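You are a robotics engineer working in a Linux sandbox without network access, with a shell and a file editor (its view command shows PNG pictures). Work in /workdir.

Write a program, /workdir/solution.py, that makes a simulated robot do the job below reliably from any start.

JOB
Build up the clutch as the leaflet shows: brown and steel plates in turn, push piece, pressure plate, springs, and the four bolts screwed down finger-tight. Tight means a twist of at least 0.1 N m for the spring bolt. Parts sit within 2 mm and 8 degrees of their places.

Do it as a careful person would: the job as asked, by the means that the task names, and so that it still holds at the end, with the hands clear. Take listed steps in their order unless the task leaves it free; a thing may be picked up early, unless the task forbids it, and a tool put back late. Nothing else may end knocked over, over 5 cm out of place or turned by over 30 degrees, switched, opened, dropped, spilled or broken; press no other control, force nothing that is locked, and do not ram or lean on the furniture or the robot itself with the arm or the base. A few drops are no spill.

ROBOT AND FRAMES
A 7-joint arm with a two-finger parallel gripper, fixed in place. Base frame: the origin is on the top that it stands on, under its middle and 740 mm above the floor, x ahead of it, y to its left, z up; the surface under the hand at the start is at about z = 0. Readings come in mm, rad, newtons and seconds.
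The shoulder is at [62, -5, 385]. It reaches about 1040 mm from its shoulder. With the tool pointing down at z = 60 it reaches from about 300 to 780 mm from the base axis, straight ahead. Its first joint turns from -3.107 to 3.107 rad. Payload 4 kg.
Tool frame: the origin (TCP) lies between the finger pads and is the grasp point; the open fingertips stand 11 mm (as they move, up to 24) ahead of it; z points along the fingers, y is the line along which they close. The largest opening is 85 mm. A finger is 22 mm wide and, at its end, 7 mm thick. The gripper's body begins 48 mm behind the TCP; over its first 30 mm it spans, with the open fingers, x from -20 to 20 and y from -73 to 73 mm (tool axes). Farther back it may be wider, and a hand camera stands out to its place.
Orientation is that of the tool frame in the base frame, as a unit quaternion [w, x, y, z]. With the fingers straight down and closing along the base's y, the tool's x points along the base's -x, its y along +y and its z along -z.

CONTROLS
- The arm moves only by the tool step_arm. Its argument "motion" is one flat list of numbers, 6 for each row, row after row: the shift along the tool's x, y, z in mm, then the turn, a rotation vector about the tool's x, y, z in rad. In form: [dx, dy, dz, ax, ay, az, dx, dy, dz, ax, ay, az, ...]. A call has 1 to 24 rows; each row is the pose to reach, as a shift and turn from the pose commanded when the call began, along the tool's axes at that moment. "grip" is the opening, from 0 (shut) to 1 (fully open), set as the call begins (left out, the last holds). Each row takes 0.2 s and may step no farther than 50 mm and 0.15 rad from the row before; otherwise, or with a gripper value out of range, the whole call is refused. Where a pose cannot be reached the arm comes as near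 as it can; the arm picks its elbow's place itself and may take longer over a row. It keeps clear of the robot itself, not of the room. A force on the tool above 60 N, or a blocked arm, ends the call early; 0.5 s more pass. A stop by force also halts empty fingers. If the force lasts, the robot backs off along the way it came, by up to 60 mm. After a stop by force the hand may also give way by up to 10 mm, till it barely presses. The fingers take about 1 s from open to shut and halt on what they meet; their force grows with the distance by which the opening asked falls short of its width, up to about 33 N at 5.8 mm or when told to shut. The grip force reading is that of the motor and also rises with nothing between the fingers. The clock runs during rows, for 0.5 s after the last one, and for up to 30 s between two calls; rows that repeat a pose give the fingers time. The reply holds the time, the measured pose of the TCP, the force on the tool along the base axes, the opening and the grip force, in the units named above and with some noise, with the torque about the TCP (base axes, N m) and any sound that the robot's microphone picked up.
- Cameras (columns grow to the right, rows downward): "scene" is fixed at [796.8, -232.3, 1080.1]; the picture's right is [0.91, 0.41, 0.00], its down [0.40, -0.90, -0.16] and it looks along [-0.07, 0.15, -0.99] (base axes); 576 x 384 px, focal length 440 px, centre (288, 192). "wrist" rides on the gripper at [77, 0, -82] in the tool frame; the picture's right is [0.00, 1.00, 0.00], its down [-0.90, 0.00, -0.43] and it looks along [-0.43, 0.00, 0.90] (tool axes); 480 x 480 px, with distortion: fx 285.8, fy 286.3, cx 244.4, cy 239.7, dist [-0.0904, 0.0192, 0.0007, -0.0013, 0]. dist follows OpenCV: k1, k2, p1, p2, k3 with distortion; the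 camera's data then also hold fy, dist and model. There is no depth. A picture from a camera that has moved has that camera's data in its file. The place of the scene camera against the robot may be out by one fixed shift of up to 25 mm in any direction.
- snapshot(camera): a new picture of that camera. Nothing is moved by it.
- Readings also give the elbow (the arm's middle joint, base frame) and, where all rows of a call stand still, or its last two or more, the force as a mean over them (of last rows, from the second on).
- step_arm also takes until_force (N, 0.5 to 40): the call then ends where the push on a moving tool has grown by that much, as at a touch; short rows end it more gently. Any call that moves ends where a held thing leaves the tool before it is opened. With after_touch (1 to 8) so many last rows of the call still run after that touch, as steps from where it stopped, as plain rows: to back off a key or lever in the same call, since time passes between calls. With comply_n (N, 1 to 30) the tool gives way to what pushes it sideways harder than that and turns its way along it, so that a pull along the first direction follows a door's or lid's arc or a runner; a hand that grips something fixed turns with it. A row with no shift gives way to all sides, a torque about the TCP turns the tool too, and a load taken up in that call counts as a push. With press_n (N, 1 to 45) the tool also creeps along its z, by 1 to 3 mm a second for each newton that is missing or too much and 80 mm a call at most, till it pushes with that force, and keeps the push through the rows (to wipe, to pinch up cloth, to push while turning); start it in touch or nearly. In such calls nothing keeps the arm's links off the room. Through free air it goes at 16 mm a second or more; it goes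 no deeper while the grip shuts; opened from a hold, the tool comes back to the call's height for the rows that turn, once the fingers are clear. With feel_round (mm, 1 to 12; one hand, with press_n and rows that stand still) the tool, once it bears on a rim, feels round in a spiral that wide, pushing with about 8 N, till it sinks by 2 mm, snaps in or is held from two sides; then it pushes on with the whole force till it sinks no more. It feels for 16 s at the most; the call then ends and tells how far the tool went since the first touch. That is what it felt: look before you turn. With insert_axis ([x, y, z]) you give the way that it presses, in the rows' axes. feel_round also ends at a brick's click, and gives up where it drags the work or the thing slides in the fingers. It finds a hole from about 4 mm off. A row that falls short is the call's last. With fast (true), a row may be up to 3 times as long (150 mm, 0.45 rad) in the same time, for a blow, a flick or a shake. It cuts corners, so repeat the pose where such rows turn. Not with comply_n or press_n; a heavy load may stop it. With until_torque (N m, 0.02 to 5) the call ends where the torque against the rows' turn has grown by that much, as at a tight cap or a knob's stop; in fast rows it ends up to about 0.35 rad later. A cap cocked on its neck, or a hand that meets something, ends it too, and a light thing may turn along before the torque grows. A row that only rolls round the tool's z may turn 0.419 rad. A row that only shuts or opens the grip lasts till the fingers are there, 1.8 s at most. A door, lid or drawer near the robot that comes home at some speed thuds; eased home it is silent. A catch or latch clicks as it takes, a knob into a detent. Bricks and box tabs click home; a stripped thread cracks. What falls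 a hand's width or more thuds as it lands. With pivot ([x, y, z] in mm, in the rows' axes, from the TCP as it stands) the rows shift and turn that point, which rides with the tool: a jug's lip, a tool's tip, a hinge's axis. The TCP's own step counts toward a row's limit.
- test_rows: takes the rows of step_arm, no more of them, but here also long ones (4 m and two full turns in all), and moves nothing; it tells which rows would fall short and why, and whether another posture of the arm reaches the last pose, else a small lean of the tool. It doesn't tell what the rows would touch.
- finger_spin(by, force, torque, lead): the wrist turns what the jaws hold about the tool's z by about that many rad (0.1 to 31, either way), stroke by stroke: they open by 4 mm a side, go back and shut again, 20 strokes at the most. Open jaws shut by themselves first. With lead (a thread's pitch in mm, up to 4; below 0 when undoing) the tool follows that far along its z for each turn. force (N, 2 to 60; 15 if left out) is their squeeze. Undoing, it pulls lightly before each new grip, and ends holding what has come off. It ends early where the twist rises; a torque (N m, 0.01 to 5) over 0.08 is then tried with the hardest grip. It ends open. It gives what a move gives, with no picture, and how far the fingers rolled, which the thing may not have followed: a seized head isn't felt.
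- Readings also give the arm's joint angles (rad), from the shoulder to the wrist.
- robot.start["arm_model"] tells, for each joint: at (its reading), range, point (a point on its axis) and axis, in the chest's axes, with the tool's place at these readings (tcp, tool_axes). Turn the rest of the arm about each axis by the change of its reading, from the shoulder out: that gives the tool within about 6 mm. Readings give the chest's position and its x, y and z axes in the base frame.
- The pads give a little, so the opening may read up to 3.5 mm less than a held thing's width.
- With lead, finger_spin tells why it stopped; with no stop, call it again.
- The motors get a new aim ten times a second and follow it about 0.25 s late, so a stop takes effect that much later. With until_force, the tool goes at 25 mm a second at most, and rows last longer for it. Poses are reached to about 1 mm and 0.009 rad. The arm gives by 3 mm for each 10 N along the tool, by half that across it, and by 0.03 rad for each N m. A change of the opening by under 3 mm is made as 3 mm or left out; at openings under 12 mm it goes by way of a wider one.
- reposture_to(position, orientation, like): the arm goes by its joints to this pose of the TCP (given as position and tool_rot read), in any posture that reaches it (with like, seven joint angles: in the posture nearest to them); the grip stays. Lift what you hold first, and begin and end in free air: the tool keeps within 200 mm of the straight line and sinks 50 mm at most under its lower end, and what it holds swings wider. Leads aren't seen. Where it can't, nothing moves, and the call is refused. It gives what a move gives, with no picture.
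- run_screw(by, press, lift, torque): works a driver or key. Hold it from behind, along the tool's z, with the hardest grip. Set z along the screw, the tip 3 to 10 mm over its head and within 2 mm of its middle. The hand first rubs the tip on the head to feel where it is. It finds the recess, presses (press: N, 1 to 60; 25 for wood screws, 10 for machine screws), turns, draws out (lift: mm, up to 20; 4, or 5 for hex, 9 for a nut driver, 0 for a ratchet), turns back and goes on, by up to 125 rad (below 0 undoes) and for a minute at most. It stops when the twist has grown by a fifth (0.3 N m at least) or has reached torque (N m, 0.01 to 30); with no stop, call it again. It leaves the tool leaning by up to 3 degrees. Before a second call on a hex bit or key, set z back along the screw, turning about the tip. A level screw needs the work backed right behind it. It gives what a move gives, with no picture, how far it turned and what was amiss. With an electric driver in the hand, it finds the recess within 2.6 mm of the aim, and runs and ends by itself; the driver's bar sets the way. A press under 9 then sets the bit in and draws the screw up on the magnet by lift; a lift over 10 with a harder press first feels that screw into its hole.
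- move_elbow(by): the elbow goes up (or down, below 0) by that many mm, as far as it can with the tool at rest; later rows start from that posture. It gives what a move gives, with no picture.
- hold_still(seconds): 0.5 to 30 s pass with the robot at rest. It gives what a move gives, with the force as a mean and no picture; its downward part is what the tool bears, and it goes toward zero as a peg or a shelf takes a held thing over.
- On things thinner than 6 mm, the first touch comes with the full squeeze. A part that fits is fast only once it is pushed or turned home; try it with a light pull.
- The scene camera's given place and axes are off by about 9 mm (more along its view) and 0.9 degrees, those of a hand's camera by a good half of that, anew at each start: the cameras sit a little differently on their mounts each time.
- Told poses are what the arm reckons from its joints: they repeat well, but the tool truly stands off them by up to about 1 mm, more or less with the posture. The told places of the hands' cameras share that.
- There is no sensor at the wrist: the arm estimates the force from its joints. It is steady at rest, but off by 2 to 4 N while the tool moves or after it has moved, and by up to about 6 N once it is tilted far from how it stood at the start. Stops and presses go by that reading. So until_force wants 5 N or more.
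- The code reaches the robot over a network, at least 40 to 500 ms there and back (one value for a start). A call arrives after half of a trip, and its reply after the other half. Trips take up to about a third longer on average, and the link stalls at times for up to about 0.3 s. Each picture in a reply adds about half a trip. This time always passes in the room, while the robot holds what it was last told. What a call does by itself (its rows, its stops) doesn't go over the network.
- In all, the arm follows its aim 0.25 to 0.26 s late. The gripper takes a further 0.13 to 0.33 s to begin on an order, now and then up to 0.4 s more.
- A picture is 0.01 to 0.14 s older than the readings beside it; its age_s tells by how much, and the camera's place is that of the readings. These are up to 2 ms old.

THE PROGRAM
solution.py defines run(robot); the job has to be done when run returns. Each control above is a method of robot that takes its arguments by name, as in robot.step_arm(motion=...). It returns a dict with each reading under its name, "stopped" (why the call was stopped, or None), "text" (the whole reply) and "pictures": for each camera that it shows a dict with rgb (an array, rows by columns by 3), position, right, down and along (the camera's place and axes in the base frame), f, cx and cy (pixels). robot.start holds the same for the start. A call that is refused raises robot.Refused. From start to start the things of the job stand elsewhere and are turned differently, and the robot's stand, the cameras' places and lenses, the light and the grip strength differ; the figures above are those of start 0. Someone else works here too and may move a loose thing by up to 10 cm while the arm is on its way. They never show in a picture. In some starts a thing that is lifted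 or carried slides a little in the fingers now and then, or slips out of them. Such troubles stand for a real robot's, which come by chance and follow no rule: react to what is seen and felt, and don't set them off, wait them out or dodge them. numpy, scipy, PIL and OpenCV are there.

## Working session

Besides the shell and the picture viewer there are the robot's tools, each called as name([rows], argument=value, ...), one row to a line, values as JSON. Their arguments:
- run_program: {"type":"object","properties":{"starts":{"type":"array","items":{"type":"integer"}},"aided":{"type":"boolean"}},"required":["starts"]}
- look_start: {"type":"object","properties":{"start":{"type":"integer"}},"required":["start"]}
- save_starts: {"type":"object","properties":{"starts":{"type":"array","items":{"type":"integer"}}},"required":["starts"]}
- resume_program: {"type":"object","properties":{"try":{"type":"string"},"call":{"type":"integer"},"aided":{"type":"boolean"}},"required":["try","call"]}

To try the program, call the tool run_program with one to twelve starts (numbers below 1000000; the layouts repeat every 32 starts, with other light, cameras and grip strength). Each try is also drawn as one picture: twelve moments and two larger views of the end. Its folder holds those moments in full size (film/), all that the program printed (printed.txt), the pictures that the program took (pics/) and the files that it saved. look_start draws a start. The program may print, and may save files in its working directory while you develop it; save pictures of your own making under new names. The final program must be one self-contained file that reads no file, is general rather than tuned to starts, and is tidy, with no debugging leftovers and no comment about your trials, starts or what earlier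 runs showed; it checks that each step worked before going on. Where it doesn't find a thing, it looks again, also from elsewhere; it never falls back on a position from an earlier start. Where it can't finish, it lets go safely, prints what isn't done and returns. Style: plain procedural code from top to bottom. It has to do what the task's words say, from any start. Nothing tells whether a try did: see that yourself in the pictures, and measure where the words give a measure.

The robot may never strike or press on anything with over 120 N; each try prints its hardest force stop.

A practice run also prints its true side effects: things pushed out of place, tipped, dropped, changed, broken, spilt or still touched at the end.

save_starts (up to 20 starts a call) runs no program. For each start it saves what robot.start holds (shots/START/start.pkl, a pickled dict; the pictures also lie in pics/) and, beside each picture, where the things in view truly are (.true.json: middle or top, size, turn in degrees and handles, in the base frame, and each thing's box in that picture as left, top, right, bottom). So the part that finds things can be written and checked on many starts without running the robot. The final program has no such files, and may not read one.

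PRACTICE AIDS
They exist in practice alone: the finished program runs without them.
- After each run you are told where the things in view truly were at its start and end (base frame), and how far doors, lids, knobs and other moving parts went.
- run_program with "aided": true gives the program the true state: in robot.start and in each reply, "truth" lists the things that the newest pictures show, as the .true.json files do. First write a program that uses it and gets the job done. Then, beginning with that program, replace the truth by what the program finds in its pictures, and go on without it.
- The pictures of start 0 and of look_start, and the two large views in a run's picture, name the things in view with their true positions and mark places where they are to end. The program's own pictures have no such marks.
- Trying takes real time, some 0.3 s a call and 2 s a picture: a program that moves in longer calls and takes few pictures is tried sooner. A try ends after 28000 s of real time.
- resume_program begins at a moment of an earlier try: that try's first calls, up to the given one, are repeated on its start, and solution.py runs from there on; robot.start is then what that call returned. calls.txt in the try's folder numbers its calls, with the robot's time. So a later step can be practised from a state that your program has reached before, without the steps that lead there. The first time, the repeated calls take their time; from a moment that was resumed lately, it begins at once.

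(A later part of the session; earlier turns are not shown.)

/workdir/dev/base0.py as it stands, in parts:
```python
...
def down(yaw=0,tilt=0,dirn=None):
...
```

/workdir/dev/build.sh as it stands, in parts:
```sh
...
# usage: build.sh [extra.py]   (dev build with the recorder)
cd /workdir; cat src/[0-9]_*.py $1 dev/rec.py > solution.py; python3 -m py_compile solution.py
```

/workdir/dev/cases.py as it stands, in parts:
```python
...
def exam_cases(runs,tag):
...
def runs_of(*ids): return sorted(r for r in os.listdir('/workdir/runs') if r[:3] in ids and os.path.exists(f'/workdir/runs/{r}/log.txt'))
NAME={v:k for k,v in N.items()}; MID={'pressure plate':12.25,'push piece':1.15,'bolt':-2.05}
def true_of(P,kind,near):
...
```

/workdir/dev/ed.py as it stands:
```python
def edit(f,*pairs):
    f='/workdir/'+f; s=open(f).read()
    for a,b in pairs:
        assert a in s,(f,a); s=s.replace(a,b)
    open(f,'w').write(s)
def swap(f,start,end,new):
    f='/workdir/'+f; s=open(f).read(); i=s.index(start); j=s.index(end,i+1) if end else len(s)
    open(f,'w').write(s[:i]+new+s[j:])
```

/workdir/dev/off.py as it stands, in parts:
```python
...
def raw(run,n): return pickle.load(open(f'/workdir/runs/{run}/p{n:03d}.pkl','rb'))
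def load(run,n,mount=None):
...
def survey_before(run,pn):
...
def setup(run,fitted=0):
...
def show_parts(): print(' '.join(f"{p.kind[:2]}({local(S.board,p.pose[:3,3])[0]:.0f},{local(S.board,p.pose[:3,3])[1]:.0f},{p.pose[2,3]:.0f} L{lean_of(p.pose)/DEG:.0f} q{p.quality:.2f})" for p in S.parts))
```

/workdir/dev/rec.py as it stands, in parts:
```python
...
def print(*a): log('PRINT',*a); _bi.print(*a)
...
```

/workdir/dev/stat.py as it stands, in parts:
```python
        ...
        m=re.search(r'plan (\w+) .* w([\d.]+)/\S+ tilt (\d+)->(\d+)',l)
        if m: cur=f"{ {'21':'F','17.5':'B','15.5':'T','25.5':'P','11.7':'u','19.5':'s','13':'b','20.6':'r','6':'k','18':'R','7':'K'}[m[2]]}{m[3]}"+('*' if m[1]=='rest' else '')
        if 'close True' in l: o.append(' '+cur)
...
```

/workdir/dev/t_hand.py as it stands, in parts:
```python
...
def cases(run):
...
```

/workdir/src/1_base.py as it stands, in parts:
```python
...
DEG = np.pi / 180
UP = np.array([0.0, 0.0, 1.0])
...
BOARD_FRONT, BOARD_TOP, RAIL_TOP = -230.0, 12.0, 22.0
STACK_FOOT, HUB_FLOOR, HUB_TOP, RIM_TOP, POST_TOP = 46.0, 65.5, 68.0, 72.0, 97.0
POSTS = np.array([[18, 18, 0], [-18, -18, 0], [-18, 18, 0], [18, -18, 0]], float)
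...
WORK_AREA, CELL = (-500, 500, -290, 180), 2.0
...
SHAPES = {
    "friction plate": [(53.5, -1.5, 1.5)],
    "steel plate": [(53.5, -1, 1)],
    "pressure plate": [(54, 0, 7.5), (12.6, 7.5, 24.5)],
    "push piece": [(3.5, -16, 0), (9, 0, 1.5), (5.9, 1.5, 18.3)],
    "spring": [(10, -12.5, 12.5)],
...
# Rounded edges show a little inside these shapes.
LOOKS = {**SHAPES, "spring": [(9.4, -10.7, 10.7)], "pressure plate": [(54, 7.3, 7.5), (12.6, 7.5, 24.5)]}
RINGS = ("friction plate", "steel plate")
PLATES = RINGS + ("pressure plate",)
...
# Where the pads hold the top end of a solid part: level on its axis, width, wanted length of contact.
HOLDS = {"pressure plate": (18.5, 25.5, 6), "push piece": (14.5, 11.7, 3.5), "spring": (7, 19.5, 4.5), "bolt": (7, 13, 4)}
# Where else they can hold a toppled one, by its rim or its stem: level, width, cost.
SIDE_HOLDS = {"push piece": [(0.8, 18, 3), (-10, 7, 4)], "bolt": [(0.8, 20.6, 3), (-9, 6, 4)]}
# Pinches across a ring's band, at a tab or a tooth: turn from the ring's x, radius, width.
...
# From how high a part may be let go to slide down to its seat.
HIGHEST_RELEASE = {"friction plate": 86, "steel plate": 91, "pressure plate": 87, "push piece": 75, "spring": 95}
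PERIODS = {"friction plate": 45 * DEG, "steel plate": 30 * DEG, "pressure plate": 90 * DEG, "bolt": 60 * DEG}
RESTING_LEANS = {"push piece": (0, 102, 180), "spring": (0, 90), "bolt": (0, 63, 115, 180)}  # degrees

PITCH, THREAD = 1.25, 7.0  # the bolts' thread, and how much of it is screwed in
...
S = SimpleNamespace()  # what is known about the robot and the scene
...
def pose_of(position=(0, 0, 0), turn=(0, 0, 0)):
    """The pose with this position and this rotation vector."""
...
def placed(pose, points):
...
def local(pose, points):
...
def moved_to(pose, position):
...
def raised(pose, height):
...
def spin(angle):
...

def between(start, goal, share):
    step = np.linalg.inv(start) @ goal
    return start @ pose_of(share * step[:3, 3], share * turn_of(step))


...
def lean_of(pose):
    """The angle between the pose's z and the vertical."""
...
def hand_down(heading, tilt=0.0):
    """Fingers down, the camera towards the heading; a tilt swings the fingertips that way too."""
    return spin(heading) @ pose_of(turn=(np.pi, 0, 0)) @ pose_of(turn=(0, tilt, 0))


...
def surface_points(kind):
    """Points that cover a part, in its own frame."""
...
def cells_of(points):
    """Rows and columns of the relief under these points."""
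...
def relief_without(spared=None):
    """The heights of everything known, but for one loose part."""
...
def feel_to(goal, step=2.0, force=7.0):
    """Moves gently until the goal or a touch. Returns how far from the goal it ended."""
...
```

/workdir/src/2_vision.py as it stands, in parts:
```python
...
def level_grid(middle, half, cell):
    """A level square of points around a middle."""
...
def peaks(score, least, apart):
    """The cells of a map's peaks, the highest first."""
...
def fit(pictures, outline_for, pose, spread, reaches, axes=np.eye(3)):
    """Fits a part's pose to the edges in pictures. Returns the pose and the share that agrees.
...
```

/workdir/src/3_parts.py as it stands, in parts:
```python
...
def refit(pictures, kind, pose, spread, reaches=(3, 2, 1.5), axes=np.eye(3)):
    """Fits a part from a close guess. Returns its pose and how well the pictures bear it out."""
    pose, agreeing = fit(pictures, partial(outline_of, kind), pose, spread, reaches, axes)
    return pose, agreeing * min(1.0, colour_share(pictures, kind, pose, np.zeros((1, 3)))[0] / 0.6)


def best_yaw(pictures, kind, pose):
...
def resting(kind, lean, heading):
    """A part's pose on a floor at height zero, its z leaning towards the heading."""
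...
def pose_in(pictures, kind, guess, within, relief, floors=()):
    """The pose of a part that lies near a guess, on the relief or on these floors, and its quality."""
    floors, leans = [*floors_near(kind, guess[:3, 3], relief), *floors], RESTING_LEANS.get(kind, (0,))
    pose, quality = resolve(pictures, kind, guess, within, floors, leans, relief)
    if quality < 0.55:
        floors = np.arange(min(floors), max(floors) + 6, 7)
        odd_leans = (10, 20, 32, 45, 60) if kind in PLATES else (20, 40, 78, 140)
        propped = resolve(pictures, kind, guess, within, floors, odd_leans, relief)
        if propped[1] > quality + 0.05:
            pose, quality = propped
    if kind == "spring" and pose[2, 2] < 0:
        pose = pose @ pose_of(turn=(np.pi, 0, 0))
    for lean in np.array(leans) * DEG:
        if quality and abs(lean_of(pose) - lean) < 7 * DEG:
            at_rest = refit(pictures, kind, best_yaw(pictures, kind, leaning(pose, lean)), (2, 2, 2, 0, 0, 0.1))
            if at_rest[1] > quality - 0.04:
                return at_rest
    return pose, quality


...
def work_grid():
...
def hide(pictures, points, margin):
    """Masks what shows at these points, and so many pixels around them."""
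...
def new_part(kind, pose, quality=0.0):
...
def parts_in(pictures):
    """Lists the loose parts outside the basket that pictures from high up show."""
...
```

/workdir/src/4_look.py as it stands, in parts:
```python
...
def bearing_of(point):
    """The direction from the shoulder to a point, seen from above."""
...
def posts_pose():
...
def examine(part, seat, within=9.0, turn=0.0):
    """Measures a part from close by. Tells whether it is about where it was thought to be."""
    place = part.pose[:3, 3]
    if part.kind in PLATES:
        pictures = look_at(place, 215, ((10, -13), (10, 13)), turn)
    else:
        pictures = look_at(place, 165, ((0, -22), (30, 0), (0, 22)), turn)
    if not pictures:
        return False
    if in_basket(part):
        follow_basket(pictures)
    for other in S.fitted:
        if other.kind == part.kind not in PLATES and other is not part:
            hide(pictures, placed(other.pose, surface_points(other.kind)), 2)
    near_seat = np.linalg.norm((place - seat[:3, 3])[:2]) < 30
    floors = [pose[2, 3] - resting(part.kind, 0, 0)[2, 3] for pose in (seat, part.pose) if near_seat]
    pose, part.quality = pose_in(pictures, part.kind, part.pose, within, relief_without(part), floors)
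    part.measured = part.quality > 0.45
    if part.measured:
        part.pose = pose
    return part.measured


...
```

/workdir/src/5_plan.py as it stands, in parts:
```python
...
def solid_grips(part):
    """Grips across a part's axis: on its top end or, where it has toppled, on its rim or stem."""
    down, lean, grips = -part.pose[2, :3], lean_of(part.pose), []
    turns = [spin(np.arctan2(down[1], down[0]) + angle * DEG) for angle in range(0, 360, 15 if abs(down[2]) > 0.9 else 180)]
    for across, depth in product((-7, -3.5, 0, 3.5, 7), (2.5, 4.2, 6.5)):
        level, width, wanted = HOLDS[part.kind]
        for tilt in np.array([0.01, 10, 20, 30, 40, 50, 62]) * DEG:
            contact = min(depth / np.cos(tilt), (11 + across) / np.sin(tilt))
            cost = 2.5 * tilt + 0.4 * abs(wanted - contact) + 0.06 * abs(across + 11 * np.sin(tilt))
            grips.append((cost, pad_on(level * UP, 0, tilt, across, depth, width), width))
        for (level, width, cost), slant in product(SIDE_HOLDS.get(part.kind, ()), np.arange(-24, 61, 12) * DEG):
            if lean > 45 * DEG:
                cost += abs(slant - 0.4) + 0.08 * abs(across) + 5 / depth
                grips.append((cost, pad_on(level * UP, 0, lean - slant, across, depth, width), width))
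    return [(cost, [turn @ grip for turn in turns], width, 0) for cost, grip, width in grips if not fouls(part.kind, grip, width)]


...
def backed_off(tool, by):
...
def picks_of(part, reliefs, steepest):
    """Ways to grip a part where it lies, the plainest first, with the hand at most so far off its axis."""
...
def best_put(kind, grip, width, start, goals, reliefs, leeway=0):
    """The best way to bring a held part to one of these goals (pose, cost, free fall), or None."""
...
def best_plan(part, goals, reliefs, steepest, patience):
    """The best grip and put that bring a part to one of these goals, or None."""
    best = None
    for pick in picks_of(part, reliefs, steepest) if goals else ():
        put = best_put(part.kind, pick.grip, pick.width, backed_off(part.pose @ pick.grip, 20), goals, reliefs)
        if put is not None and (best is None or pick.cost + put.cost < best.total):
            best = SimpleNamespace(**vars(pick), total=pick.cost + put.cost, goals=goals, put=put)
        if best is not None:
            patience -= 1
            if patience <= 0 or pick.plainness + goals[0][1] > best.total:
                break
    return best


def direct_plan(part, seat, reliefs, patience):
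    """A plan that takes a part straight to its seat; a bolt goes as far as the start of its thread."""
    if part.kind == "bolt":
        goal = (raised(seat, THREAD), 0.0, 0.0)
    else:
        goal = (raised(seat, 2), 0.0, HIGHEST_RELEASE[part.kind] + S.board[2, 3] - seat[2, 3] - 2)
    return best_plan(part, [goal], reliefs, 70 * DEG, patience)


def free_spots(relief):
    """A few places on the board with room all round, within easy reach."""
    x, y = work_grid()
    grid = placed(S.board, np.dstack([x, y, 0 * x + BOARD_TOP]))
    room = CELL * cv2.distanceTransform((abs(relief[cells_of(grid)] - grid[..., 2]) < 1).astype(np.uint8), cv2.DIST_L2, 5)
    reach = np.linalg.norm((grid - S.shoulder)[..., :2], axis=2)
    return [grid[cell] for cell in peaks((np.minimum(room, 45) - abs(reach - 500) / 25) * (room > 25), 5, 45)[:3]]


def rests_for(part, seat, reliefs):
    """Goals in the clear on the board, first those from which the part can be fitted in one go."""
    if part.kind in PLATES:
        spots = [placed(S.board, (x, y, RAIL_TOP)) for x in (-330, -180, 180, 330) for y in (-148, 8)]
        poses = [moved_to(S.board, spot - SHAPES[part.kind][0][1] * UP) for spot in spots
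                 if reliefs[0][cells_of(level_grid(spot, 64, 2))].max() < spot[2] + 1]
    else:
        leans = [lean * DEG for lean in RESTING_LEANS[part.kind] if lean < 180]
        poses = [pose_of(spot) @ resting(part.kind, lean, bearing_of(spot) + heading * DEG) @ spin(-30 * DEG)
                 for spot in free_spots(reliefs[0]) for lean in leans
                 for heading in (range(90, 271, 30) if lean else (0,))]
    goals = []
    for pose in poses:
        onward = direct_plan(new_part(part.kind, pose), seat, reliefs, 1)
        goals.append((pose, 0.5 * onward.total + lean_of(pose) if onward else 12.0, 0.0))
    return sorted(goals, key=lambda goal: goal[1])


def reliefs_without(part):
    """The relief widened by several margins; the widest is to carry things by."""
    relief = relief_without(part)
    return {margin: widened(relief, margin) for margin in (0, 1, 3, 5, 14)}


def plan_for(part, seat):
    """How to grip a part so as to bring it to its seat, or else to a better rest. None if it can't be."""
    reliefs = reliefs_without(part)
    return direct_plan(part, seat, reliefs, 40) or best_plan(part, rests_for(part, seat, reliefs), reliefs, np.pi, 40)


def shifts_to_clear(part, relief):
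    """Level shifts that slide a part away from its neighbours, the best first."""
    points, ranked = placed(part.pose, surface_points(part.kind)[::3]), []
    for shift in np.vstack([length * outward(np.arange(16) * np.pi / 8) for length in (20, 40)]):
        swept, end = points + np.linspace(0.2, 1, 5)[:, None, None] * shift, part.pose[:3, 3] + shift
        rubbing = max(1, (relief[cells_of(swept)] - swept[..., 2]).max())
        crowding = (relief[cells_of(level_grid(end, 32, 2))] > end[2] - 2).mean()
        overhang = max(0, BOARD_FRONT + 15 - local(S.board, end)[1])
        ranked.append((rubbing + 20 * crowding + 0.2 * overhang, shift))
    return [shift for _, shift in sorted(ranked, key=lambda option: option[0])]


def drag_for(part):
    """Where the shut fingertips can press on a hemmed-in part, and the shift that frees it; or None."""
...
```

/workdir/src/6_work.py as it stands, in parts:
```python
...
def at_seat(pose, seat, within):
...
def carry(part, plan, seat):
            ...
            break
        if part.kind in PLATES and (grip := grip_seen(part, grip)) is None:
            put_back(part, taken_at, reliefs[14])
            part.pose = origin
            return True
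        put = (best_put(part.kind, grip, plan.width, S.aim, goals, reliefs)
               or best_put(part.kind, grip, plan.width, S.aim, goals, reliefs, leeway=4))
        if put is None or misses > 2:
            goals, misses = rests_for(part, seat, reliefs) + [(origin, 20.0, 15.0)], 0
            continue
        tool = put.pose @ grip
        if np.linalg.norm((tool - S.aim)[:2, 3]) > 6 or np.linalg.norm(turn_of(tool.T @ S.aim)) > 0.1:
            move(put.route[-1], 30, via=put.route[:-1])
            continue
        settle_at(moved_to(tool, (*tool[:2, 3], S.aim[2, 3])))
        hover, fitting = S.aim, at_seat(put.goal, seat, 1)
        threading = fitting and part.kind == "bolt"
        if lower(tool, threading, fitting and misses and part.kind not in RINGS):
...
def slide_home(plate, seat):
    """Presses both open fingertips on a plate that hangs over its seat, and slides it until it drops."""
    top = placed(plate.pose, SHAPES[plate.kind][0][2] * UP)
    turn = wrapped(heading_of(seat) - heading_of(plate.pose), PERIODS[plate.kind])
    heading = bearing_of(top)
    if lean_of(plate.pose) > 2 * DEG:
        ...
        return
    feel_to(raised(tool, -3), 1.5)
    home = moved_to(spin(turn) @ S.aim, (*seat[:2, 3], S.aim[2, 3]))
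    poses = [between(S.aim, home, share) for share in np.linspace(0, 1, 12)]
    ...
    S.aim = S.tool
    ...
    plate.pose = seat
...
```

```bash
cd /workdir; export OMP_NUM_THREADS=1; cp -r src bak/src_d; cat > /tmp/e.py <<'EOF'
exec(open('/workdir/dev/ed.py').read())
edit('src/1_base.py',
 ('46.0, 65.5, 68.0, 72.0, 97.0','46.0, 65.0, 68.0, 72.0, 97.0'),
 ('"push piece": [(3.5, -16, 0), (9, 0, 1.5), (5.9, 1.5, 18.3)],','"push piece": [(4, -15, 0), (9, 0, 4), (6, 4, 20)],'),
 ('''LOOKS = {**SHAPES, "spring": [(9.4, -10.7, 10.7)], "pressure plate": [(54, 7.3, 7.5), (12.6, 7.5, 24.5)]}''',
  '''LOOKS = {**SHAPES, "spring": [(9.4, -10.7, 10.7)], "pressure plate": [(54, 7.3, 7.5), (12.6, 7.5, 24.5)],
         "push piece": [(3.85, -14.5, 0), (8.6, 0, 4), (5.8, 4, 19.4)]}'''),
 ('"push piece": (14.5, 11.7, 3.5)','"push piece": (16, 11.8, 3.5)'),
 ('"push piece": (0, 102, 180)','"push piece": (0, 101, 180)'),
 ('"push piece": 75,','"push piece": 74,'))
edit('dev/rec.py',("'push piece':1.15","'push piece':2.5"))
edit('dev/cases.py',("'push piece':1.15","'push piece':2.5"))
edit('dev/stat.py',("'11.7':'u'","'11.7':'u','11.8':'u','7.8':'K','25':'e'"))
EOF
python3 /tmp/e.py
cat > dev/t_fit.py <<'EOF'
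exec(open('/workdir/dev/cases.py').read())
kind={'u':'push piece','s':'spring'}[sys.argv[1]]; mode=sys.argv[2]
C=exam_cases(runs_of(*sys.argv[4:]),kind[:6])
pick={'lie':lambda c:20<c.tilt<160,'up':lambda c:not 20<c.tilt<160 and c.ok}[mode]
C=[c for c in C if pick(c) and np.linalg.norm(c.err)<45]
sel=[];last=None
for c in C:
    key=(c.run,tuple(np.round((c.at-c.err)/4)))
    if sum(k==key for k,_ in sel)<2: sel.append((key,c))
sel=[c for _,c in sel][::int(sys.argv[3])]; print(len(C),len(sel))
for c in sel:
    k,seat=setup(c.run,c.nf); P=[load(c.run,n) for n in range(c.n-3,c.n)]
    if k!=kind: continue
    t=true_of(P,kind,placed(S.board,c.at)); wide=not c.ok and np.hypot(*c.at[:2])<1
    guess=pose_of(placed(S.board,c.at)) if wide else pose_of(t['centre']+np.array([3.,-3,0]))
    for o in S.fitted:
        if o.kind==kind: hide(P,placed(o.pose,surface_points(kind)),2)
    t0=time.time(); near=np.linalg.norm((guess-seat)[:2,3])<30
    pose,q=pose_in(P,kind,guess,45 if wide else 9,relief_without(),[seat[2,3]-resting(kind,0,0)[2,3]]*int(near))
    print(c.run,c.n,local(S.board,t['centre']).round(),'L',t['tilt'],round(lean_of(pose)/DEG),'err',(placed(pose,MID.get(kind,0)*UP)-t['centre']).round(1),f'q {q:.2f} was {c.q:.2f}','wide'*int(wide),f'{time.time()-t0:.1f}s')
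EOF
python3 dev/t_fit.py u lie 1 020 021 022 023; python3 dev/t_fit.py u up 2 022 023
```

```text
90 23
022_start1032 127 [ -26. -100.   21.] L 101 101 err [ 0.4  0.2 -0.9] q 0.77 was 0.50  1.1s
022_start1032 131 [ -26. -100.   21.] L 101 101 err [ 0.8  0.2 -0.1] q 0.68 was 0.54  0.9s
022_start1032 134 [ -26. -100.   21.] L 101 101 err [ 0.5  0.2 -0.1] q 0.76 was 0.61  0.9s
022_start1032 137 [ -26. -100.   21.] L 101 101 err [ 0.3  0.1 -0.4] q 0.77 was 0.57  0.9s
022_start1034 162 [-22. -90.  21.] L 101 101 err [-0.8  0.8 -0.4] q 0.64 was 0.48  0.9s
022_start1034 166 [-22. -90.  21.] L 101 101 err [-0.9  0.8 -0.6] q 0.67 was 0.56  0.9s
023_start1038 117 [ 1. 15. 73.] L 101 101 err [ 0.3  0.7 -0.1] q 0.56 was 0.41 wide 2.9s
023_start1038 129 [ 1. 15. 73.] L 101 101 err [0.3 0.1 0.2] q 0.59 was 0.47  0.9s
023_start1038 133 [ 1. 15. 73.] L 101 101 err [0.3 0.3 0.2] q 0.61 was 0.56  0.9s
023_start1038 137 [-93. -78.  21.] L 101 101 err [ 0.6 -0.3 -0.5] q 0.62 was 0.59  0.7s
023_start1038 142 [-93. -80.  21.] L 101 101 err [ 0.6 -0.3  0. ] q 0.60 was 0.59  0.7s
023_start1044 89 [19.  3. 73.] L 86 101 err [0.7 1.1 1.1] q 0.38 was 0.33 wide 14.9s
023_start1044 100 [19.  3. 73.] L 86 85 err [ 0.2 -1.  -0.5] q 0.57 was 0.44 wide 15.1s
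023_start1044 115 [ 1.  0. 71.] L 95 101 err [-0.5 -0.5  0.5] q 0.64 was 0.50  0.9s
023_start1044 118 [-10.  -1.  73.] L 103 101 err [-0.8 -0.4  0.2] q 0.54 was 0.34  0.9s
023_start1044 131 [-10.  -1.  73.] L 103 101 err [-0.8 -0.4 -0.3] q 0.67 was 0.48  0.9s
023_start1044 168 [11.  0. 73.] L 101 101 err [-1.3 -0.8  0.6] q 0.68 was 0.59  1.0s
023_start1044 171 [11.  0. 73.] L 101 101 err [-0.3 -0.9  0.1] q 0.63 was 0.55  0.9s
023_start1044 174 [12.  0. 73.] L 101 101 err [-1.6 -0.8  0.6] q 0.68 was 0.45  0.9s
023_start1044 178 [12.  0. 73.] L 101 101 err [-0.7 -0.4  0.7] q 0.52 was 0.42  2.1s
023_start1055 99 [  8. -37.  74.] L 93 93 err [ 0.5 -0.   0.2] q 0.65 was 0.49  0.9s
023_start1055 103 [ 72. -93.  21.] L 101 101 err [-0.1  0.6 -0.6] q 0.71 was 0.55  0.7s
023_start1055 108 [ 71. -94.  21.] L 101 101 err [ 0.3  0.8 -0.1] q 0.71 was 0.54  0.7s
37 19
022_start0 75 [  -1. -110.   32.] L 0 2 err [ 0.8 -0.1  0.1] q 0.69 was 0.63  0.8s
022_start1 73 [   0. -110.   32.] L 0 0 err [-0.   0.5 -1.1] q 0.74 was 0.72  0.8s
022_start1028 112 [ -41. -104.   30.] L 0 0 err [ 0.1 -0.1 -0.5] q 0.74 was 0.75  0.7s
022_start1032 114 [  -0. -109.   31.] L 0 0 err [ 0.6  1.  -0.2] q 0.74 was 0.70  0.8s
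022_start1035 100 [ -93. -106.   30.] L 0 0 err [0.2 0.4 0.9] q 0.59 was 0.54  0.8s
022_start1035 118 [-0.  1. 67.] L 0 0 err [ 0.4  0.6 -0.2] q 0.57 was 0.58  0.9s
022_start16 77 [-0.  0. 67.] L 0 0 err [0.3 0.6 0.2] q 0.56 was 0.59  0.9s
022_start2 77 [ 1.  1. 67.] L 0 0 err [-0.3 -0.4 -0.5] q 0.69 was 0.70  0.9s
022_start27 113 [-0. -2. 67.] L 0 0 err [0.4 1.3 0.3] q 0.65 was 0.72  0.8s
023_start1029 99 [ -1. -16.  83.] L 0 0 err [-0.8 -1.  -0.2] q 0.52 was 0.60  1.8s
023_start1032 72 [  -0. -109.   31.] L 0 0 err [0.7 0.6 0.1] q 0.70 was 0.66  0.7s
023_start1032 90 [-0.  1. 67.] L 0 0 err [ 0.5  1.  -0.6] q 0.66 was 0.73  0.8s
023_start1034 119 [   0. -111.   31.] L 0 2 err [-0.2  1.4  0.2] q 0.71 was 0.61  0.8s
023_start1038 103 [  -1. -110.   31.] L 0 0 err [ 0.7  0.2 -0.2] q 0.65 was 0.61  0.7s
023_start1040 86 [-53. -88.  31.] L 0 0 err [-0.9  0.5 -1. ] q 0.75 was 0.76  0.6s
023_start1041 102 [  25. -103.   30.] L 0 0 err [-0.4 -0.3 -0.3] q 0.68 was 0.70  0.8s
023_start1044 75 [  18. -109.   30.] L 7 5 err [ 0.1 -0.7  0.9] q 0.70 was 0.54  0.8s
023_start1049 117 [ -49. -113.   31.] L 0 0 err [-0.9 -0.5 -0.8] q 0.71 was 0.64  0.7s
023_start1055 86 [  37. -111.   30.] L 0 0 err [-0.3  0.4  0. ] q 0.68 was 0.68  0.8s
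```

```bash
cd /workdir; export OMP_NUM_THREADS=1; python3 dev/t_fit.py s lie 1 019 020 021 022 023; cat > /tmp/b.py <<'EOF'
s=open('/workdir/dev/t_fit.py').read().replace("    t0=time.time()","    hide(P,placed(S.basket,(surface_points('spring')*(.6,.6,.6)+89.5*UP+POSTS[:,None]).reshape(-1,3)),1)\n    t0=time.time()").replace("if k!=kind:","if k!=kind or c.at[2]<50:")
exec(s)
EOF
python3 /tmp/b.py u lie 1 022 023;  python3 /tmp/b.py u up 2 022 023
```

```text
40 10
021_start1 130 [  99. -153.   22.] L 90 87 err [-1.9  1.6  2. ] q 0.52 was 0.51  1.5s
022_start1035 163 [   1. -150.   21.] L 90 87 err [ 0.3 -0.8  0.7] q 0.56 was 0.51  0.7s
023_start1034 193 [  26. -143.   21.] L 90 88 err [ 0.3 -0.2 -0.5] q 0.54 was 0.53  1.2s
023_start1034 196 [  14. -155.   21.] L 90 90 err [0.9 1.3 0.6] q 0.43 was 0.43  1.2s
023_start1034 209 [  14. -155.   21.] L 90 90 err [0.9 1.1 0.4] q 0.45 was 0.47  1.2s
023_start1034 243 [  23. -151.   21.] L 90 90 err [-0.1  0.1  0.2] q 0.52 was 0.58  1.2s
023_start1049 198 [-12. -89.  22.] L 90 84 err [-1.2 -0.1  0.5] q 0.47 was 0.50  1.5s
023_start1049 202 [-12. -89.  22.] L 90 90 err [ 0.6 -0.1  1.3] q 0.46 was 0.38  1.5s
023_start1049 321 [-10. -89.  22.] L 90 90 err [ 0.5 -0.1  1.4] q 0.44 was 0.40  1.5s
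023_start1049 334 [-10. -89.  22.] L 90 87 err [-1.5 -0.2  0.8] q 0.48 was 0.47  1.5s
90 23
023_start1038 117 [ 1. 15. 73.] L 101 101 err [ 0.2  0.6 -0. ] q 0.61 was 0.41 wide 2.7s
023_start1038 129 [ 1. 15. 73.] L 101 101 err [0.3 0.  0.1] q 0.59 was 0.47  0.8s
023_start1038 133 [ 1. 15. 73.] L 101 101 err [ 0.2  0.4 -0. ] q 0.65 was 0.56  0.8s
023_start1044 89 [19.  3. 73.] L 86 101 err [0.7 1.1 1.2] q 0.45 was 0.33 wide 14.1s
023_start1044 100 [19.  3. 73.] L 86 85 err [ 0.2 -1.  -0.5] q 0.59 was 0.44 wide 13.4s
023_start1044 115 [ 1.  0. 71.] L 95 101 err [-0.5 -0.4  0.5] q 0.67 was 0.50  0.8s
023_start1044 118 [-10.  -1.  73.] L 103 101 err [-0.8 -0.4  0.2] q 0.58 was 0.34  0.8s
023_start1044 131 [-10.  -1.  73.] L 103 101 err [-0.8 -0.4 -0.3] q 0.72 was 0.48  0.8s
023_start1044 168 [11.  0. 73.] L 101 101 err [-1.3 -0.8  0.6] q 0.74 was 0.59  0.8s
023_start1044 171 [11.  0. 73.] L 101 99 err [-0.6 -0.8  0.3] q 0.70 was 0.55  0.9s
023_start1044 174 [12.  0. 73.] L 101 101 err [-1.6 -0.8  0.6] q 0.73 was 0.45  0.8s
023_start1044 178 [12.  0. 73.] L 101 101 err [-0.7 -0.4  0.7] q 0.56 was 0.42  0.8s
023_start1055 99 [  8. -37.  74.] L 93 93 err [ 0.5 -0.   0.2] q 0.65 was 0.49  0.7s
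37 19
022_start1035 118 [-0.  1. 67.] L 0 0 err [ 0.4  0.6 -0.2] q 0.65 was 0.58  0.7s
022_start16 77 [-0.  0. 67.] L 0 0 err [ 0.3  0.6 -0. ] q 0.62 was 0.59  0.7s
022_start2 77 [ 1.  1. 67.] L 0 0 err [-0.3 -0.4 -0.5] q 0.69 was 0.70  0.8s
022_start27 113 [-0. -2. 67.] L 0 0 err [0.4 1.3 0.3] q 0.65 was 0.72  0.8s
023_start1029 99 [ -1. -16.  83.] L 0 0 err [-0.8 -1.  -0.2] q 0.55 was 0.60  1.8s
023_start1032 90 [-0.  1. 67.] L 0 0 err [ 0.5  0.9 -0.5] q 0.73 was 0.73  0.8s
```

```bash
cd /workdir; export OMP_NUM_THREADS=1; ls runs | tr '\n' ' '; cat > /tmp/e.py <<'EOF'
exec(open('/workdir/dev/ed.py').read())
edit('src/1_base.py',
 ('''# Where else they can hold a toppled one, by its rim or its stem: level, width, cost.
SIDE_HOLDS = {"push piece": [(0.8, 18, 3), (-10, 7, 4)], "bolt": [(0.8, 20.6, 3), (-9, 6, 4)]}''',
  '''# Where else they can hold a toppled one, from the side: level, width, cost.
SIDE_HOLDS = {"push piece": [(2, 17.7, 2.5), (16, 11.8, 3), (-9, 7.8, 4)], "spring": [(4, 19.5, 2.5)],
              "bolt": [(0.8, 20.6, 3), (-9, 6, 4)]}'''))
edit('src/3_parts.py',
 ('''    pose, agreeing = fit(pictures, partial(outline_of, kind), pose, spread, reaches, axes)
''','''    pose, agreeing = fit(pictures, partial(outline_of, kind), pose, spread, reaches, axes)
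    if kind == "spring":  # its coils leave its sides ragged
        agreeing *= 1 + 0.3 * np.sin(lean_of(pose)) ** 2
'''),
 ('''        if quality and abs(lean_of(pose) - lean) < 7 * DEG:
''','''        window, allowance = (16 * DEG, 0.18) if kind == "spring" and lean else (7 * DEG, 0.04)
        if quality and abs(lean_of(pose) - lean) < window:
'''),('quality - 0.04:','quality - allowance:'))
edit('src/4_look.py',
 ('''    for other in S.fitted:
        if other.kind == part.kind not in''','''    if part.kind == "push piece":
        hide(pictures, placed(posts_pose(), POSTS[:, None, None] + level_grid(0, 4, 1)[..., None, :] - np.outer(range(15), UP)), 2)
    for other in S.fitted:
        if other.kind == part.kind not in'''))
EOF
python3 /tmp/e.py
cat > dev/t_chain.py <<'EOF'
exec(open('/workdir/dev/cases.py').read())
run,nf,cnt=sys.argv[1],int(sys.argv[2]),int(sys.argv[3]); rng=np.random.default_rng(int(os.environ.get('SEED',0)))
kind,seat=setup(run,nf)
n=0
while 'survey' not in raw(run,n)['who']: n+=1
while 'survey' in raw(run,n)['who']: n+=1
parts_in(survey_before(run,n)); others=sorted(S.parts,key=turn_in_line)
me=[p for p in others if p.kind==kind][0]; others=[p for p in others if p is not me]
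hub=len(sys.argv)>4; good=0
for case in range(cnt):
    S.parts=others; R=relief_without()
    while True:
        xy=rng.uniform(-25,25,2) if hub else rng.uniform((-140,-260),(140,-60))
        lean=rng.choice(RESTING_LEANS[kind][1:] if kind=='bolt' else RESTING_LEANS[kind][1:2])
        pose=pose_of(placed(S.board,(*xy,0)))@resting(kind,lean*DEG,rng.uniform(0,6.28))
        pts=placed(pose,surface_points(kind)); H=R[cells_of(pts)]; up=(H-pts[:,2]).max(); pose=raised(pose,up)
        if up<=H.min()+.5+3*hub and local(S.board,pose[:3,3])[1]>S.table_edge+15: break
    part=new_part(kind,pose,1); S.parts=others+[part]; s=f'{xy.round()} z{pose[2,3]:.0f} L{lean}:'; t0=time.time()
    for it in range(6):
        pl=plan_for(part,seat)
        if pl is None:
            d=drag_for(part); s+=' drag'+'?'*(d is None)
            if d is None: break
            part.pose=moved_to(part.pose,part.pose[:3,3]+d[1]); continue
        a=part.pose@pl.grip; b=pl.put.pose@pl.grip; direct=at_seat(pl.put.goal,seat,1)
        s+=f' | w{pl.width} {180-lean_of(a)/DEG:.0f}->{180-lean_of(b)/DEG:.0f} c{pl.cost:.1f}+{pl.put.cost:.1f} '+(f'SEAT z{pl.put.pose[2,3]:.0f}' if direct else f'{local(S.board,pl.put.pose[:3,3]).round().astype(int)} L{lean_of(pl.put.pose)/DEG:.0f}')
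        if direct: good+=1; break
        part.pose=moved_to(pl.put.pose,pl.put.goal[:3,3])
    print(s[:260],f'{time.time()-t0:.0f}s')
print(run,kind,good,'of',cnt)
EOF
python3 dev/t_chain.py 023_start1038 7 8;  python3 dev/t_chain.py 023_start1055 7 8
```

```text
003_start0 004_start0 005_start0 006_start0 007_start0 007_start3 007_start4 007_start6 008_start0 008_start10 008_start13 008_start14 008_start6 008_start7 009_start3 010_start3 011_start3 012_start3 013_start3 014_start16 014_start2 014_start5 015_start15 015_start22 015_start25 015_start27 015_start28 015_start30 015_start5 015_start7 015_start8 015_start9 016_start1 016_start3 017_start3 017_start4 018_start1 018_start3 019_start3 019_start4 020_start15 020_start16 020_start2 020_start22 020_start25 020_start28 020_start5 020_start7 021_start0 021_start1 021_start13 021_start14 021_start16 021_start2 021_start24 021_start27 021_start31 021_start5 021_start6 021_start9 022_start0 022_start1 022_start1027 022_start1028 022_start1032 022_start1034 022_start1035 022_start16 022_start2 022_start27 023_start1029 023_start1032 023_start1034 023_start1038 023_start1040 023_start1041 023_start1044 023_start1049 023_start1055 [  38. -206.] z37 L101: | w17.7 0->0 c3.8+12.7 [-92 -80  22] L101 | w17.7 0->0 c4.0+12.3 [-92 -80  22] L101 | w17.7 0->0 c4.0+12.3 [-92 -80  22] L101 | w17.7 0->0 c4.0+12.3 [-92 -80  22] L101 | w17.7 0->0 c4.0+12.3 [-92 -80  22] L101 | w17.7 0->0 c4.0+12.3 [-9 15s
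[-135.  -97.] z21 L101: | w17.7 24->24 c4.8+12.7 [-272  -66   22] L101 | w17.7 24->24 c4.1+12.5 [-272  -66   22] L101 | w17.7 24->24 c4.1+12.5 [-272  -66   22] L101 | w17.7 24->24 c4.1+12.5 [-272  -66   22] L101 | w17.7 24->24 c4.1+12.5 [-272  -66   22] L101 | 17s
[122. -97.] z21 L101: | w17.7 0->0 c5.2+12.7 [-92 -80  22] L101 | w17.7 0->0 c4.0+12.3 [-92 -80  22] L101 | w17.7 0->0 c4.0+12.3 [-92 -80  22] L101 | w17.7 0->0 c4.0+12.3 [-92 -80  22] L101 | w17.7 0->0 c4.0+12.3 [-92 -80  22] L101 | w17.7 0->0 c4.0+12.3 [-92  17s
[ 100. -253.] z10 L101: | w17.7 0->0 c4.4+12.3 [-92 -80  22] L101 | w17.7 0->0 c3.9+12.2 [-92 -80  22] L101 | w17.7 0->0 c3.9+12.2 [-92 -80  22] L101 | w17.7 0->0 c3.9+12.2 [-92 -80  22] L101 | w17.7 0->0 c3.9+12.2 [-92 -80  22] L101 | w17.7 0->0 c3.9+12.2 [-9 18s
[-91. -87.] z21 L101: | w17.7 0->0 c3.7+12.0 [-92 -80  22] L101 | w17.7 0->0 c3.7+12.0 [-92 -80  22] L101 | w17.7 0->0 c3.7+12.0 [-92 -80  22] L101 | w17.7 0->0 c3.7+12.0 [-92 -80  22] L101 | w17.7 0->0 c3.7+12.0 [-92 -80  22] L101 | w17.7 0->0 c3.7+12.0 [-92  17s
[ -56. -175.] z21 L101: drag drag | w17.7 0->0 c4.2+12.7 [-92 -80  22] L101 | w17.7 0->0 c4.0+12.3 [-92 -80  22] L101 | w17.7 0->0 c4.0+12.3 [-92 -80  22] L101 | w17.7 0->0 c4.0+12.3 [-92 -80  22] L101 17s
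[-116.  -93.] z21 L101: | w17.7 0->0 c3.9+12.4 [-92 -80  22] L101 | w17.7 0->0 c4.0+12.3 [-92 -80  22] L101 | w17.7 0->0 c4.0+12.3 [-92 -80  22] L101 | w17.7 0->0 c4.0+12.3 [-92 -80  22] L101 | w17.7 0->0 c4.0+12.3 [-92 -80  22] L101 | w17.7 0->0 c4.0+12.3 [-9 18s
[-73. -85.] z21 L101: | w17.7 0->0 c3.7+12.6 [-92 -80  22] L101 | w17.7 0->0 c4.0+12.3 [-92 -80  22] L101 | w17.7 0->0 c4.0+12.3 [-92 -80  22] L101 | w17.7 0->0 c4.0+12.3 [-92 -80  22] L101 | w17.7 0->0 c4.0+12.3 [-92 -80  22] L101 | w17.7 0->0 c4.0+12.3 [-92  17s
023_start1038 push piece 0 of 8
[-135.  -97.] z21 L101: | w17.7 12->12 c4.9+12.6 [ 72 -96  22] L101 | w17.7 0->0 c4.0+12.3 [ 72 -96  22] L101 | w17.7 0->0 c4.0+12.3 [ 72 -96  22] L101 | w17.7 0->0 c4.0+12.3 [ 72 -96  22] L101 | w17.7 0->0 c4.0+12.3 [ 72 -96  22] L101 | w17.7 0->0 c4.0+12.3 [ 16s
[  30. -114.] z21 L101: | w11.8 12->12 c5.5+12.1 [236 -76  22] L101 | w17.7 12->12 c4.2+12.0 [236 -76  22] L101 | w17.7 12->12 c4.2+12.0 [236 -76  22] L101 | w17.7 12->12 c4.2+12.0 [236 -76  22] L101 | w17.7 12->12 c4.2+12.0 [236 -76  22] L101 | w17.7 12->12 c 16s
[122. -97.] z21 L101: | w17.7 24->24 c4.3+12.8 [236 -76  22] L101 | w17.7 24->24 c4.1+12.5 [236 -76  22] L101 | w17.7 24->24 c4.1+12.5 [236 -76  22] L101 | w17.7 24->24 c4.1+12.5 [236 -76  22] L101 | w17.7 24->24 c4.1+12.5 [236 -76  22] L101 | w17.7 24->24 c4. 15s
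[ 100. -253.] z10 L101: drag | w17.7 0->0 c3.9+12.3 [ 72 -96  22] L101 | w17.7 0->0 c3.9+12.2 [ 72 -96  22] L101 | w17.7 0->0 c3.9+12.2 [ 72 -96  22] L101 | w17.7 0->0 c3.9+12.2 [ 72 -96  22] L101 | w17.7 0->0 c3.9+12.2 [ 72 -96  22] L101 16s
[-91. -87.] z21 L101: | w17.7 0->0 c3.7+12.0 [ 72 -96  22] L101 | w17.7 0->0 c3.7+12.0 [ 72 -96  22] L101 | w17.7 0->0 c3.7+12.0 [ 72 -96  22] L101 | w17.7 0->0 c3.7+12.0 [ 72 -96  22] L101 | w17.7 0->0 c3.7+12.0 [ 72 -96  22] L101 | w17.7 0->0 c3.7+12.0 [ 72  16s
[ 109. -215.] z21 L101: | w11.8 0->0 c7.0+12.2 [-100  -68   22] L101 | w17.7 0->0 c3.7+12.0 [-100  -68   22] L101 | w17.7 0->0 c3.7+12.0 [-100  -68   22] L101 | w17.7 0->0 c3.7+12.0 [-100  -68   22] L101 | w17.7 0->0 c3.7+12.0 [-100  -68   22] L101 | w17.7 0-> 17s
[-116.  -93.] z21 L101: | w17.7 24->24 c4.0+12.5 [236 -76  22] L101 | w17.7 24->24 c4.1+12.5 [236 -76  22] L101 | w17.7 24->24 c4.1+12.5 [236 -76  22] L101 | w17.7 24->24 c4.1+12.5 [236 -76  22] L101 | w17.7 24->24 c4.1+12.5 [236 -76  22] L101 | w17.7 24->24 c 16s
[-73. -85.] z21 L101: | w17.7 0->0 c3.8+12.6 [-100  -68   22] L101 | w17.7 0->0 c4.0+12.3 [-100  -68   22] L101 | w17.7 0->0 c4.0+12.3 [-100  -68   22] L101 | w17.7 0->0 c4.0+12.3 [-100  -68   22] L101 | w17.7 0->0 c4.0+12.3 [-100  -68   22] L101 | w17.7 0->0  15s
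023_start1055 push piece 0 of 8
```

```bash
cd /workdir; export OMP_NUM_THREADS=1; cat > /tmp/a.py <<'EOF'
exec(open('/workdir/dev/cases.py').read())
for run in ('023_start1038','023_start1055'):
  kind,seat=setup(run,7)
  n=0
  while 'survey' not in raw(run,n)['who']: n+=1
  while 'survey' in raw(run,n)['who']: n+=1
  parts_in(survey_before(run,n)); S.parts=[p for p in S.parts if p.kind!=kind]; show_parts()
  R=reliefs_without(None); spots=free_spots(R[0]); print([local(S.board,s).round() for s in spots])
  ups=[(pose_of(s)@resting(kind,0,0),0,0) for s in spots]; hold=[(S.board@pose_of((0,-110,29)),0,9)]
  goal = (raised(seat, 2), 0.0, HIGHEST_RELEASE[kind] + S.board[2, 3] - seat[2, 3] - 2)
  for spot in spots:
   for h in range(0,360,45):
    part=new_part(kind,pose_of(spot)@resting(kind,101*DEG,bearing_of(spot)+h*DEG),1)
    picks=list(picks_of(part,R,75*DEG)); c=[0,0,0]; ex=[]
    for p in picks[:30]:
        st=backed_off(part.pose@p.grip,20)
        for i,G in enumerate((ups,hold,[goal])):
            c[i]+=best_put(kind,p.grip,p.width,st,G,R) is not None
    print(local(S.board,spot).round()[:2],h,len(picks),sorted({(p.width,round(180-lean_of(p.grip)/DEG)) for p in picks}),c)
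EOF
python3 /tmp/a.py
```

```text
pr(180,8,22 L0 q0.69) sp(64,-100,28 L0 q0.64) sp(75,-152,26 L3 q0.63) sp(-75,-152,25 L0 q0.61) sp(-25,-152,26 L0 q0.61) bo(-39,-249,15 L0 q0.84) bo(24,-242,16 L0 q0.80) bo(-105,-250,15 L0 q0.79) bo(-60,-204,31 L0 q0.59)
[array([-92., -80.,  12.]), array([-182.,  -64.,   12.]), array([-272.,  -66.,   12.])]
[-92. -80.] 0 0 [] [0, 0, 0]
[-92. -80.] 45 5 [(7.8, 65), (17.7, 65)] [0, 0, 0]
[-92. -80.] 90 0 [] [0, 0, 0]
[-92. -80.] 135 8 [(7.8, 65), (17.7, 53), (17.7, 65)] [0, 0, 0]
[-92. -80.] 180 9 [(7.8, 65), (17.7, 65)] [0, 0, 0]
[-92. -80.] 225 9 [(7.8, 65), (17.7, 65)] [0, 0, 0]
[-92. -80.] 270 21 [(7.8, 65), (17.7, 53), (17.7, 65)] [0, 0, 0]
[-92. -80.] 315 0 [] [0, 0, 0]
[-182.  -64.] 0 0 [] [0, 0, 0]
[-182.  -64.] 45 9 [(7.8, 65), (17.7, 65)] [0, 0, 0]
[-182.  -64.] 90 19 [(7.8, 65), (17.7, 53), (17.7, 65)] [0, 0, 0]
[-182.  -64.] 135 11 [(7.8, 65), (11.8, 50), (17.7, 53), (17.7, 65)] [0, 0, 0]
[-182.  -64.] 180 0 [] [0, 0, 0]
[-182.  -64.] 225 13 [(7.8, 65), (11.8, 50), (17.7, 41), (17.7, 65)] [0, 1, 0]
[-182.  -64.] 270 19 [(7.8, 65), (17.7, 53), (17.7, 65)] [0, 0, 0]
[-182.  -64.] 315 6 [(7.8, 65), (17.7, 65)] [0, 0, 0]
[-272.  -66.] 0 10 [(7.8, 65), (17.7, 53), (17.7, 65)] [0, 0, 0]
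[-272.  -66.] 45 9 [(7.8, 65), (17.7, 65)] [0, 0, 0]
[-272.  -66.] 90 10 [(7.8, 65), (17.7, 53), (17.7, 65)] [0, 0, 0]
[-272.  -66.] 135 0 [] [0, 0, 0]
[-272.  -66.] 180 0 [] [0, 0, 0]
[-272.  -66.] 225 2 [(17.7, 41)] [0, 0, 0]
[-272.  -66.] 270 10 [(7.8, 65), (17.7, 53), (17.7, 65)] [0, 0, 0]
[-272.  -66.] 315 10 [(7.8, 65), (17.7, 53), (17.7, 65)] [2, 0, 0]
pr(180,8,22 L0 q0.76) sp(-25,-152,26 L0 q0.73) sp(25,-152,25 L0 q0.72) sp(75,-152,26 L0 q0.68) sp(-88,-142,27 L0 q0.65) bo(28,-246,15 L0 q0.77) bo(-42,-243,15 L7 q0.73) bo(127,-246,14 L0 q0.71) bo(60,-205,30 L0 q0.64)
[array([ 72., -96.,  12.]), array([-100.,  -68.,   12.]), array([236., -76.,  12.])]
[ 72. -96.] 0 5 [(7.8, 65), (17.7, 65)] [0, 0, 0]
[ 72. -96.] 45 19 [(7.8, 65), (17.7, 53), (17.7, 65)] [0, 0, 0]
[ 72. -96.] 90 6 [(7.8, 65)] [0, 0, 0]
[ 72. -96.] 135 10 [(7.8, 65), (17.7, 53), (17.7, 65)] [0, 0, 0]
[ 72. -96.] 180 0 [] [0, 0, 0]
[ 72. -96.] 225 0 [] [0, 0, 0]
[ 72. -96.] 270 3 [(7.8, 65)] [0, 0, 0]
[ 72. -96.] 315 0 [] [0, 0, 0]
[-100.  -68.] 0 0 [] [0, 0, 0]
[-100.  -68.] 45 0 [] [0, 0, 0]
[-100.  -68.] 90 0 [] [0, 0, 0]
[-100.  -68.] 135 0 [] [0, 0, 0]
[-100.  -68.] 180 4 [(7.8, 65), (17.7, 65)] [0, 0, 0]
[-100.  -68.] 225 0 [] [0, 0, 0]
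[-100.  -68.] 270 13 [(11.8, 50), (17.7, 41), (17.7, 53), (17.7, 65)] [3, 1, 0]
[-100.  -68.] 315 0 [] [0, 0, 0]
[236. -76.] 0 10 [(7.8, 65), (17.7, 53), (17.7, 65)] [0, 0, 0]
[236. -76.] 45 10 [(7.8, 65), (17.7, 53), (17.7, 65)] [0, 0, 0]
[236. -76.] 90 10 [(7.8, 65), (17.7, 53), (17.7, 65)] [0, 0, 0]
[236. -76.] 135 18 [(7.8, 65), (11.8, 50), (17.7, 41), (17.7, 53), (17.7, 65)] [0, 0, 0]
[236. -76.] 180 0 [] [0, 0, 0]
[236. -76.] 225 14 [(7.8, 65), (17.7, 53), (17.7, 65)] [0, 0, 0]
[236. -76.] 270 8 [(7.8, 65), (17.7, 65)] [0, 0, 0]
[236. -76.] 315 10 [(7.8, 65), (17.7, 53), (17.7, 65)] [0, 0, 0]
```

```bash
cd /workdir; export OMP_NUM_THREADS=1; cat > /tmp/e.py <<'EOF'
exec(open('/workdir/dev/ed.py').read())
swap('src/5_plan.py','def direct_plan(','def reliefs_without(','''def free_spots(relief):
    """A few places on the board with room all round, within easy reach."""
    x, y = work_grid()
    grid = placed(S.board, np.dstack([x, y, 0 * x + BOARD_TOP]))
    bare = abs(relief[cells_of(grid)] - grid[..., 2]) < 1
    room = CELL * cv2.distanceTransform(bare.astype(np.uint8), cv2.DIST_L2, 5)
    reach = np.linalg.norm((grid - S.shoulder)[..., :2], axis=2)
    score = (np.minimum(room, 45) - abs(reach - 500) / 25) * (room > 25)
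    return [grid[cell] for cell in peaks(score, 5, 40)[:4]]


def rests_for(kind, relief):
    """Poses in the clear on the board in which a part can be set down."""
    if kind in PLATES:
        spots = [placed(S.board, (x, y, RAIL_TOP)) for x in (-330, -180, 180, 330) for y in (-148, 8)]
        return [moved_to(S.board, spot - SHAPES[kind][0][1] * UP) for spot in spots
                if relief[cells_of(level_grid(spot, 64, 2))].max() < spot[2] + 1]
    return [pose_of(spot) @ resting(kind, lean * DEG, bearing_of(spot) + heading * DEG) @ spin(-30 * DEG)
            for spot in free_spots(relief) for lean in RESTING_LEANS[kind] if lean < 180
            for heading in (range(90, 271, 30) if lean else (0,))]


def stages_to(seat, kind, reliefs):
    """Lists of goals: the seat, then the rests one move away from it, two moves, and all the others.

    Each comes with the angle by which the hand may be off the part's axis on the way there.
    """
    if kind == "bolt":
        goals = [(raised(seat, THREAD), 0.0, 0.0)]
    else:
        goals = [(raised(seat, 2), 0.0, HIGHEST_RELEASE[kind] + S.board[2, 3] - seat[2, 3] - 2)]
    yield goals, 70 * DEG
    poses = rests_for(kind, reliefs[0])
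    for steepest in (70 * DEG, np.pi):
        plans = [(pose, best_plan(new_part(kind, pose), goals, reliefs, steepest, 1)) for pose in poses]
        goals = [(pose, 0.5 * plan.total + lean_of(pose), 0.0) for pose, plan in plans if plan]
        poses = [pose for pose, plan in plans if not plan]
        yield goals, np.pi
    yield [(pose, 0.0, 0.0) for pose in poses], np.pi


''')
swap('src/5_plan.py','def plan_for(','def shifts_to_clear(','''def plan_for(part, seat):
    """How to grip a part so as to bring it to its seat, or else to a better rest. None if it can't be."""
    reliefs = reliefs_without(part)
    for goals, steepest in stages_to(seat, part.kind, reliefs):
        plan = best_plan(part, goals, reliefs, steepest, 40)
        if plan is None and part.kind == "spring" and abs(part.pose[2, 2]) < 0.5:
            part.pose = upturned(part.pose)
            plan = best_plan(part, goals, reliefs, steepest, 40)
        if plan is not None:
            return plan
    return None


''')
edit('src/5_plan.py',('np.arange(-24, 61, 12) * DEG','np.r_[-24:36:12, 36:61:6] * DEG'),
 ('pick.plainness + goals[0][1] > best.total','pick.plainness + min(cost for _, cost, _ in goals) > best.total'))
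edit('src/1_base.py',('def between(','''def upturned(pose):
    return pose @ pose_of(turn=(np.pi, 0, 0))


def between('''),
 ('spin(heading) @ pose_of(turn=(np.pi, 0, 0)) @ pose_of(turn=(0, tilt, 0))','upturned(spin(heading)) @ pose_of(turn=(0, tilt, 0))'))
edit('src/3_parts.py',('pose = pose @ pose_of(turn=(np.pi, 0, 0))','pose = upturned(pose)'))
edit('src/6_work.py',('''            goals, misses = rests_for(part, seat, reliefs) + [(origin, 20.0, 15.0)], 0
''','''            goals = [(rest, 3 * lean_of(rest), 0.0) for rest in rests_for(part.kind, reliefs[0])]
            goals, misses = goals + [(origin, 20.0, 15.0)], 0
'''),('''    feel_to(raised(tool, -3), 1.5)
    pressing''','''    feel_to(raised(tool, -7), 1.5)
    pressing'''))
EOF
python3 /tmp/e.py; python3 dev/t_chain.py 023_start1038 7 6;  python3 dev/t_chain.py 023_start1055 7 6
```

```text
[  38. -206.] z37 L101: | w17.7 0->0 c3.8+6.9 [-92 -80  22] L101 | w11.8 51->50 c3.6+2.0 [-172  -64   27] L0 | w11.8 0->0 c0.8+0.7 SEAT z67 15s
[-135.  -97.] z21 L101: | w17.7 24->24 c4.8+7.3 [-92 -80  22] L101 | w17.7 54->47 c7.8+1.9 [-172  -64   27] L0 | w11.8 0->0 c0.8+0.7 SEAT z67 16s
[122. -97.] z21 L101: | w17.7 0->0 c5.2+7.0 [-92 -80  22] L101 | w11.8 51->50 c3.6+2.0 [-172  -64   27] L0 | w11.8 0->0 c0.8+0.7 SEAT z67 16s
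[ 100. -253.] z10 L101: | w17.7 0->0 c4.4+5.1 [-92 -80  22] L101 | w11.8 51->50 c3.6+2.0 [-172  -64   27] L0 | w11.8 0->0 c0.8+0.7 SEAT z67 16s
[-91. -87.] z21 L101: | w17.7 0->0 c3.7+4.8 [-92 -80  22] L101 | w11.8 51->50 c3.6+2.0 [-172  -64   27] L0 | w11.8 0->0 c0.8+0.7 SEAT z67 16s
[ -56. -175.] z21 L101: drag drag | w17.7 0->0 c4.2+6.9 [-92 -80  22] L101 | w11.8 51->50 c3.6+2.0 [-172  -64   27] L0 | w11.8 0->0 c0.8+0.7 SEAT z67 38s
023_start1038 push piece 6 of 6
[-135.  -97.] z21 L101: | w17.7 0->0 c5.1+5.9 [-100  -68   22] L101 | w11.8 51->50 c4.8+2.3 [236 -76  27] L0 | w11.8 0->0 c1.7+0.9 SEAT z67 15s
[  30. -114.] z21 L101: | w11.8 12->12 c5.5+6.4 [ 72 -96  22] L101 | w17.7 42->59 c4.8+3.4 [-100  -68   27] L0 | w11.8 0->0 c0.3+0.9 SEAT z67 15s
[122. -97.] z21 L101: | w17.7 0->0 c4.8+6.0 [-100  -68   22] L101 | w11.8 51->50 c4.8+2.3 [236 -76  27] L0 | w11.8 0->0 c1.7+0.9 SEAT z67 15s
[ 100. -253.] z10 L101: drag | w17.7 0->0 c3.9+5.6 [-100  -68   22] L101 | w11.8 51->50 c4.8+2.3 [236 -76  27] L0 | w11.8 0->0 c1.7+0.9 SEAT z67 26s
[-91. -87.] z21 L101: | w17.7 0->0 c3.7+5.9 [-100  -68   22] L101 | w11.8 51->50 c4.8+2.3 [236 -76  27] L0 | w11.8 0->0 c1.7+0.9 SEAT z67 15s
[ 109. -215.] z21 L101: | w11.8 0->0 c7.0+6.5 [ 72 -96  22] L101 | w17.7 42->59 c4.8+3.4 [-100  -68   27] L0 | w11.8 0->0 c0.3+0.9 SEAT z67 15s
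023_start1055 push piece 6 of 6
```

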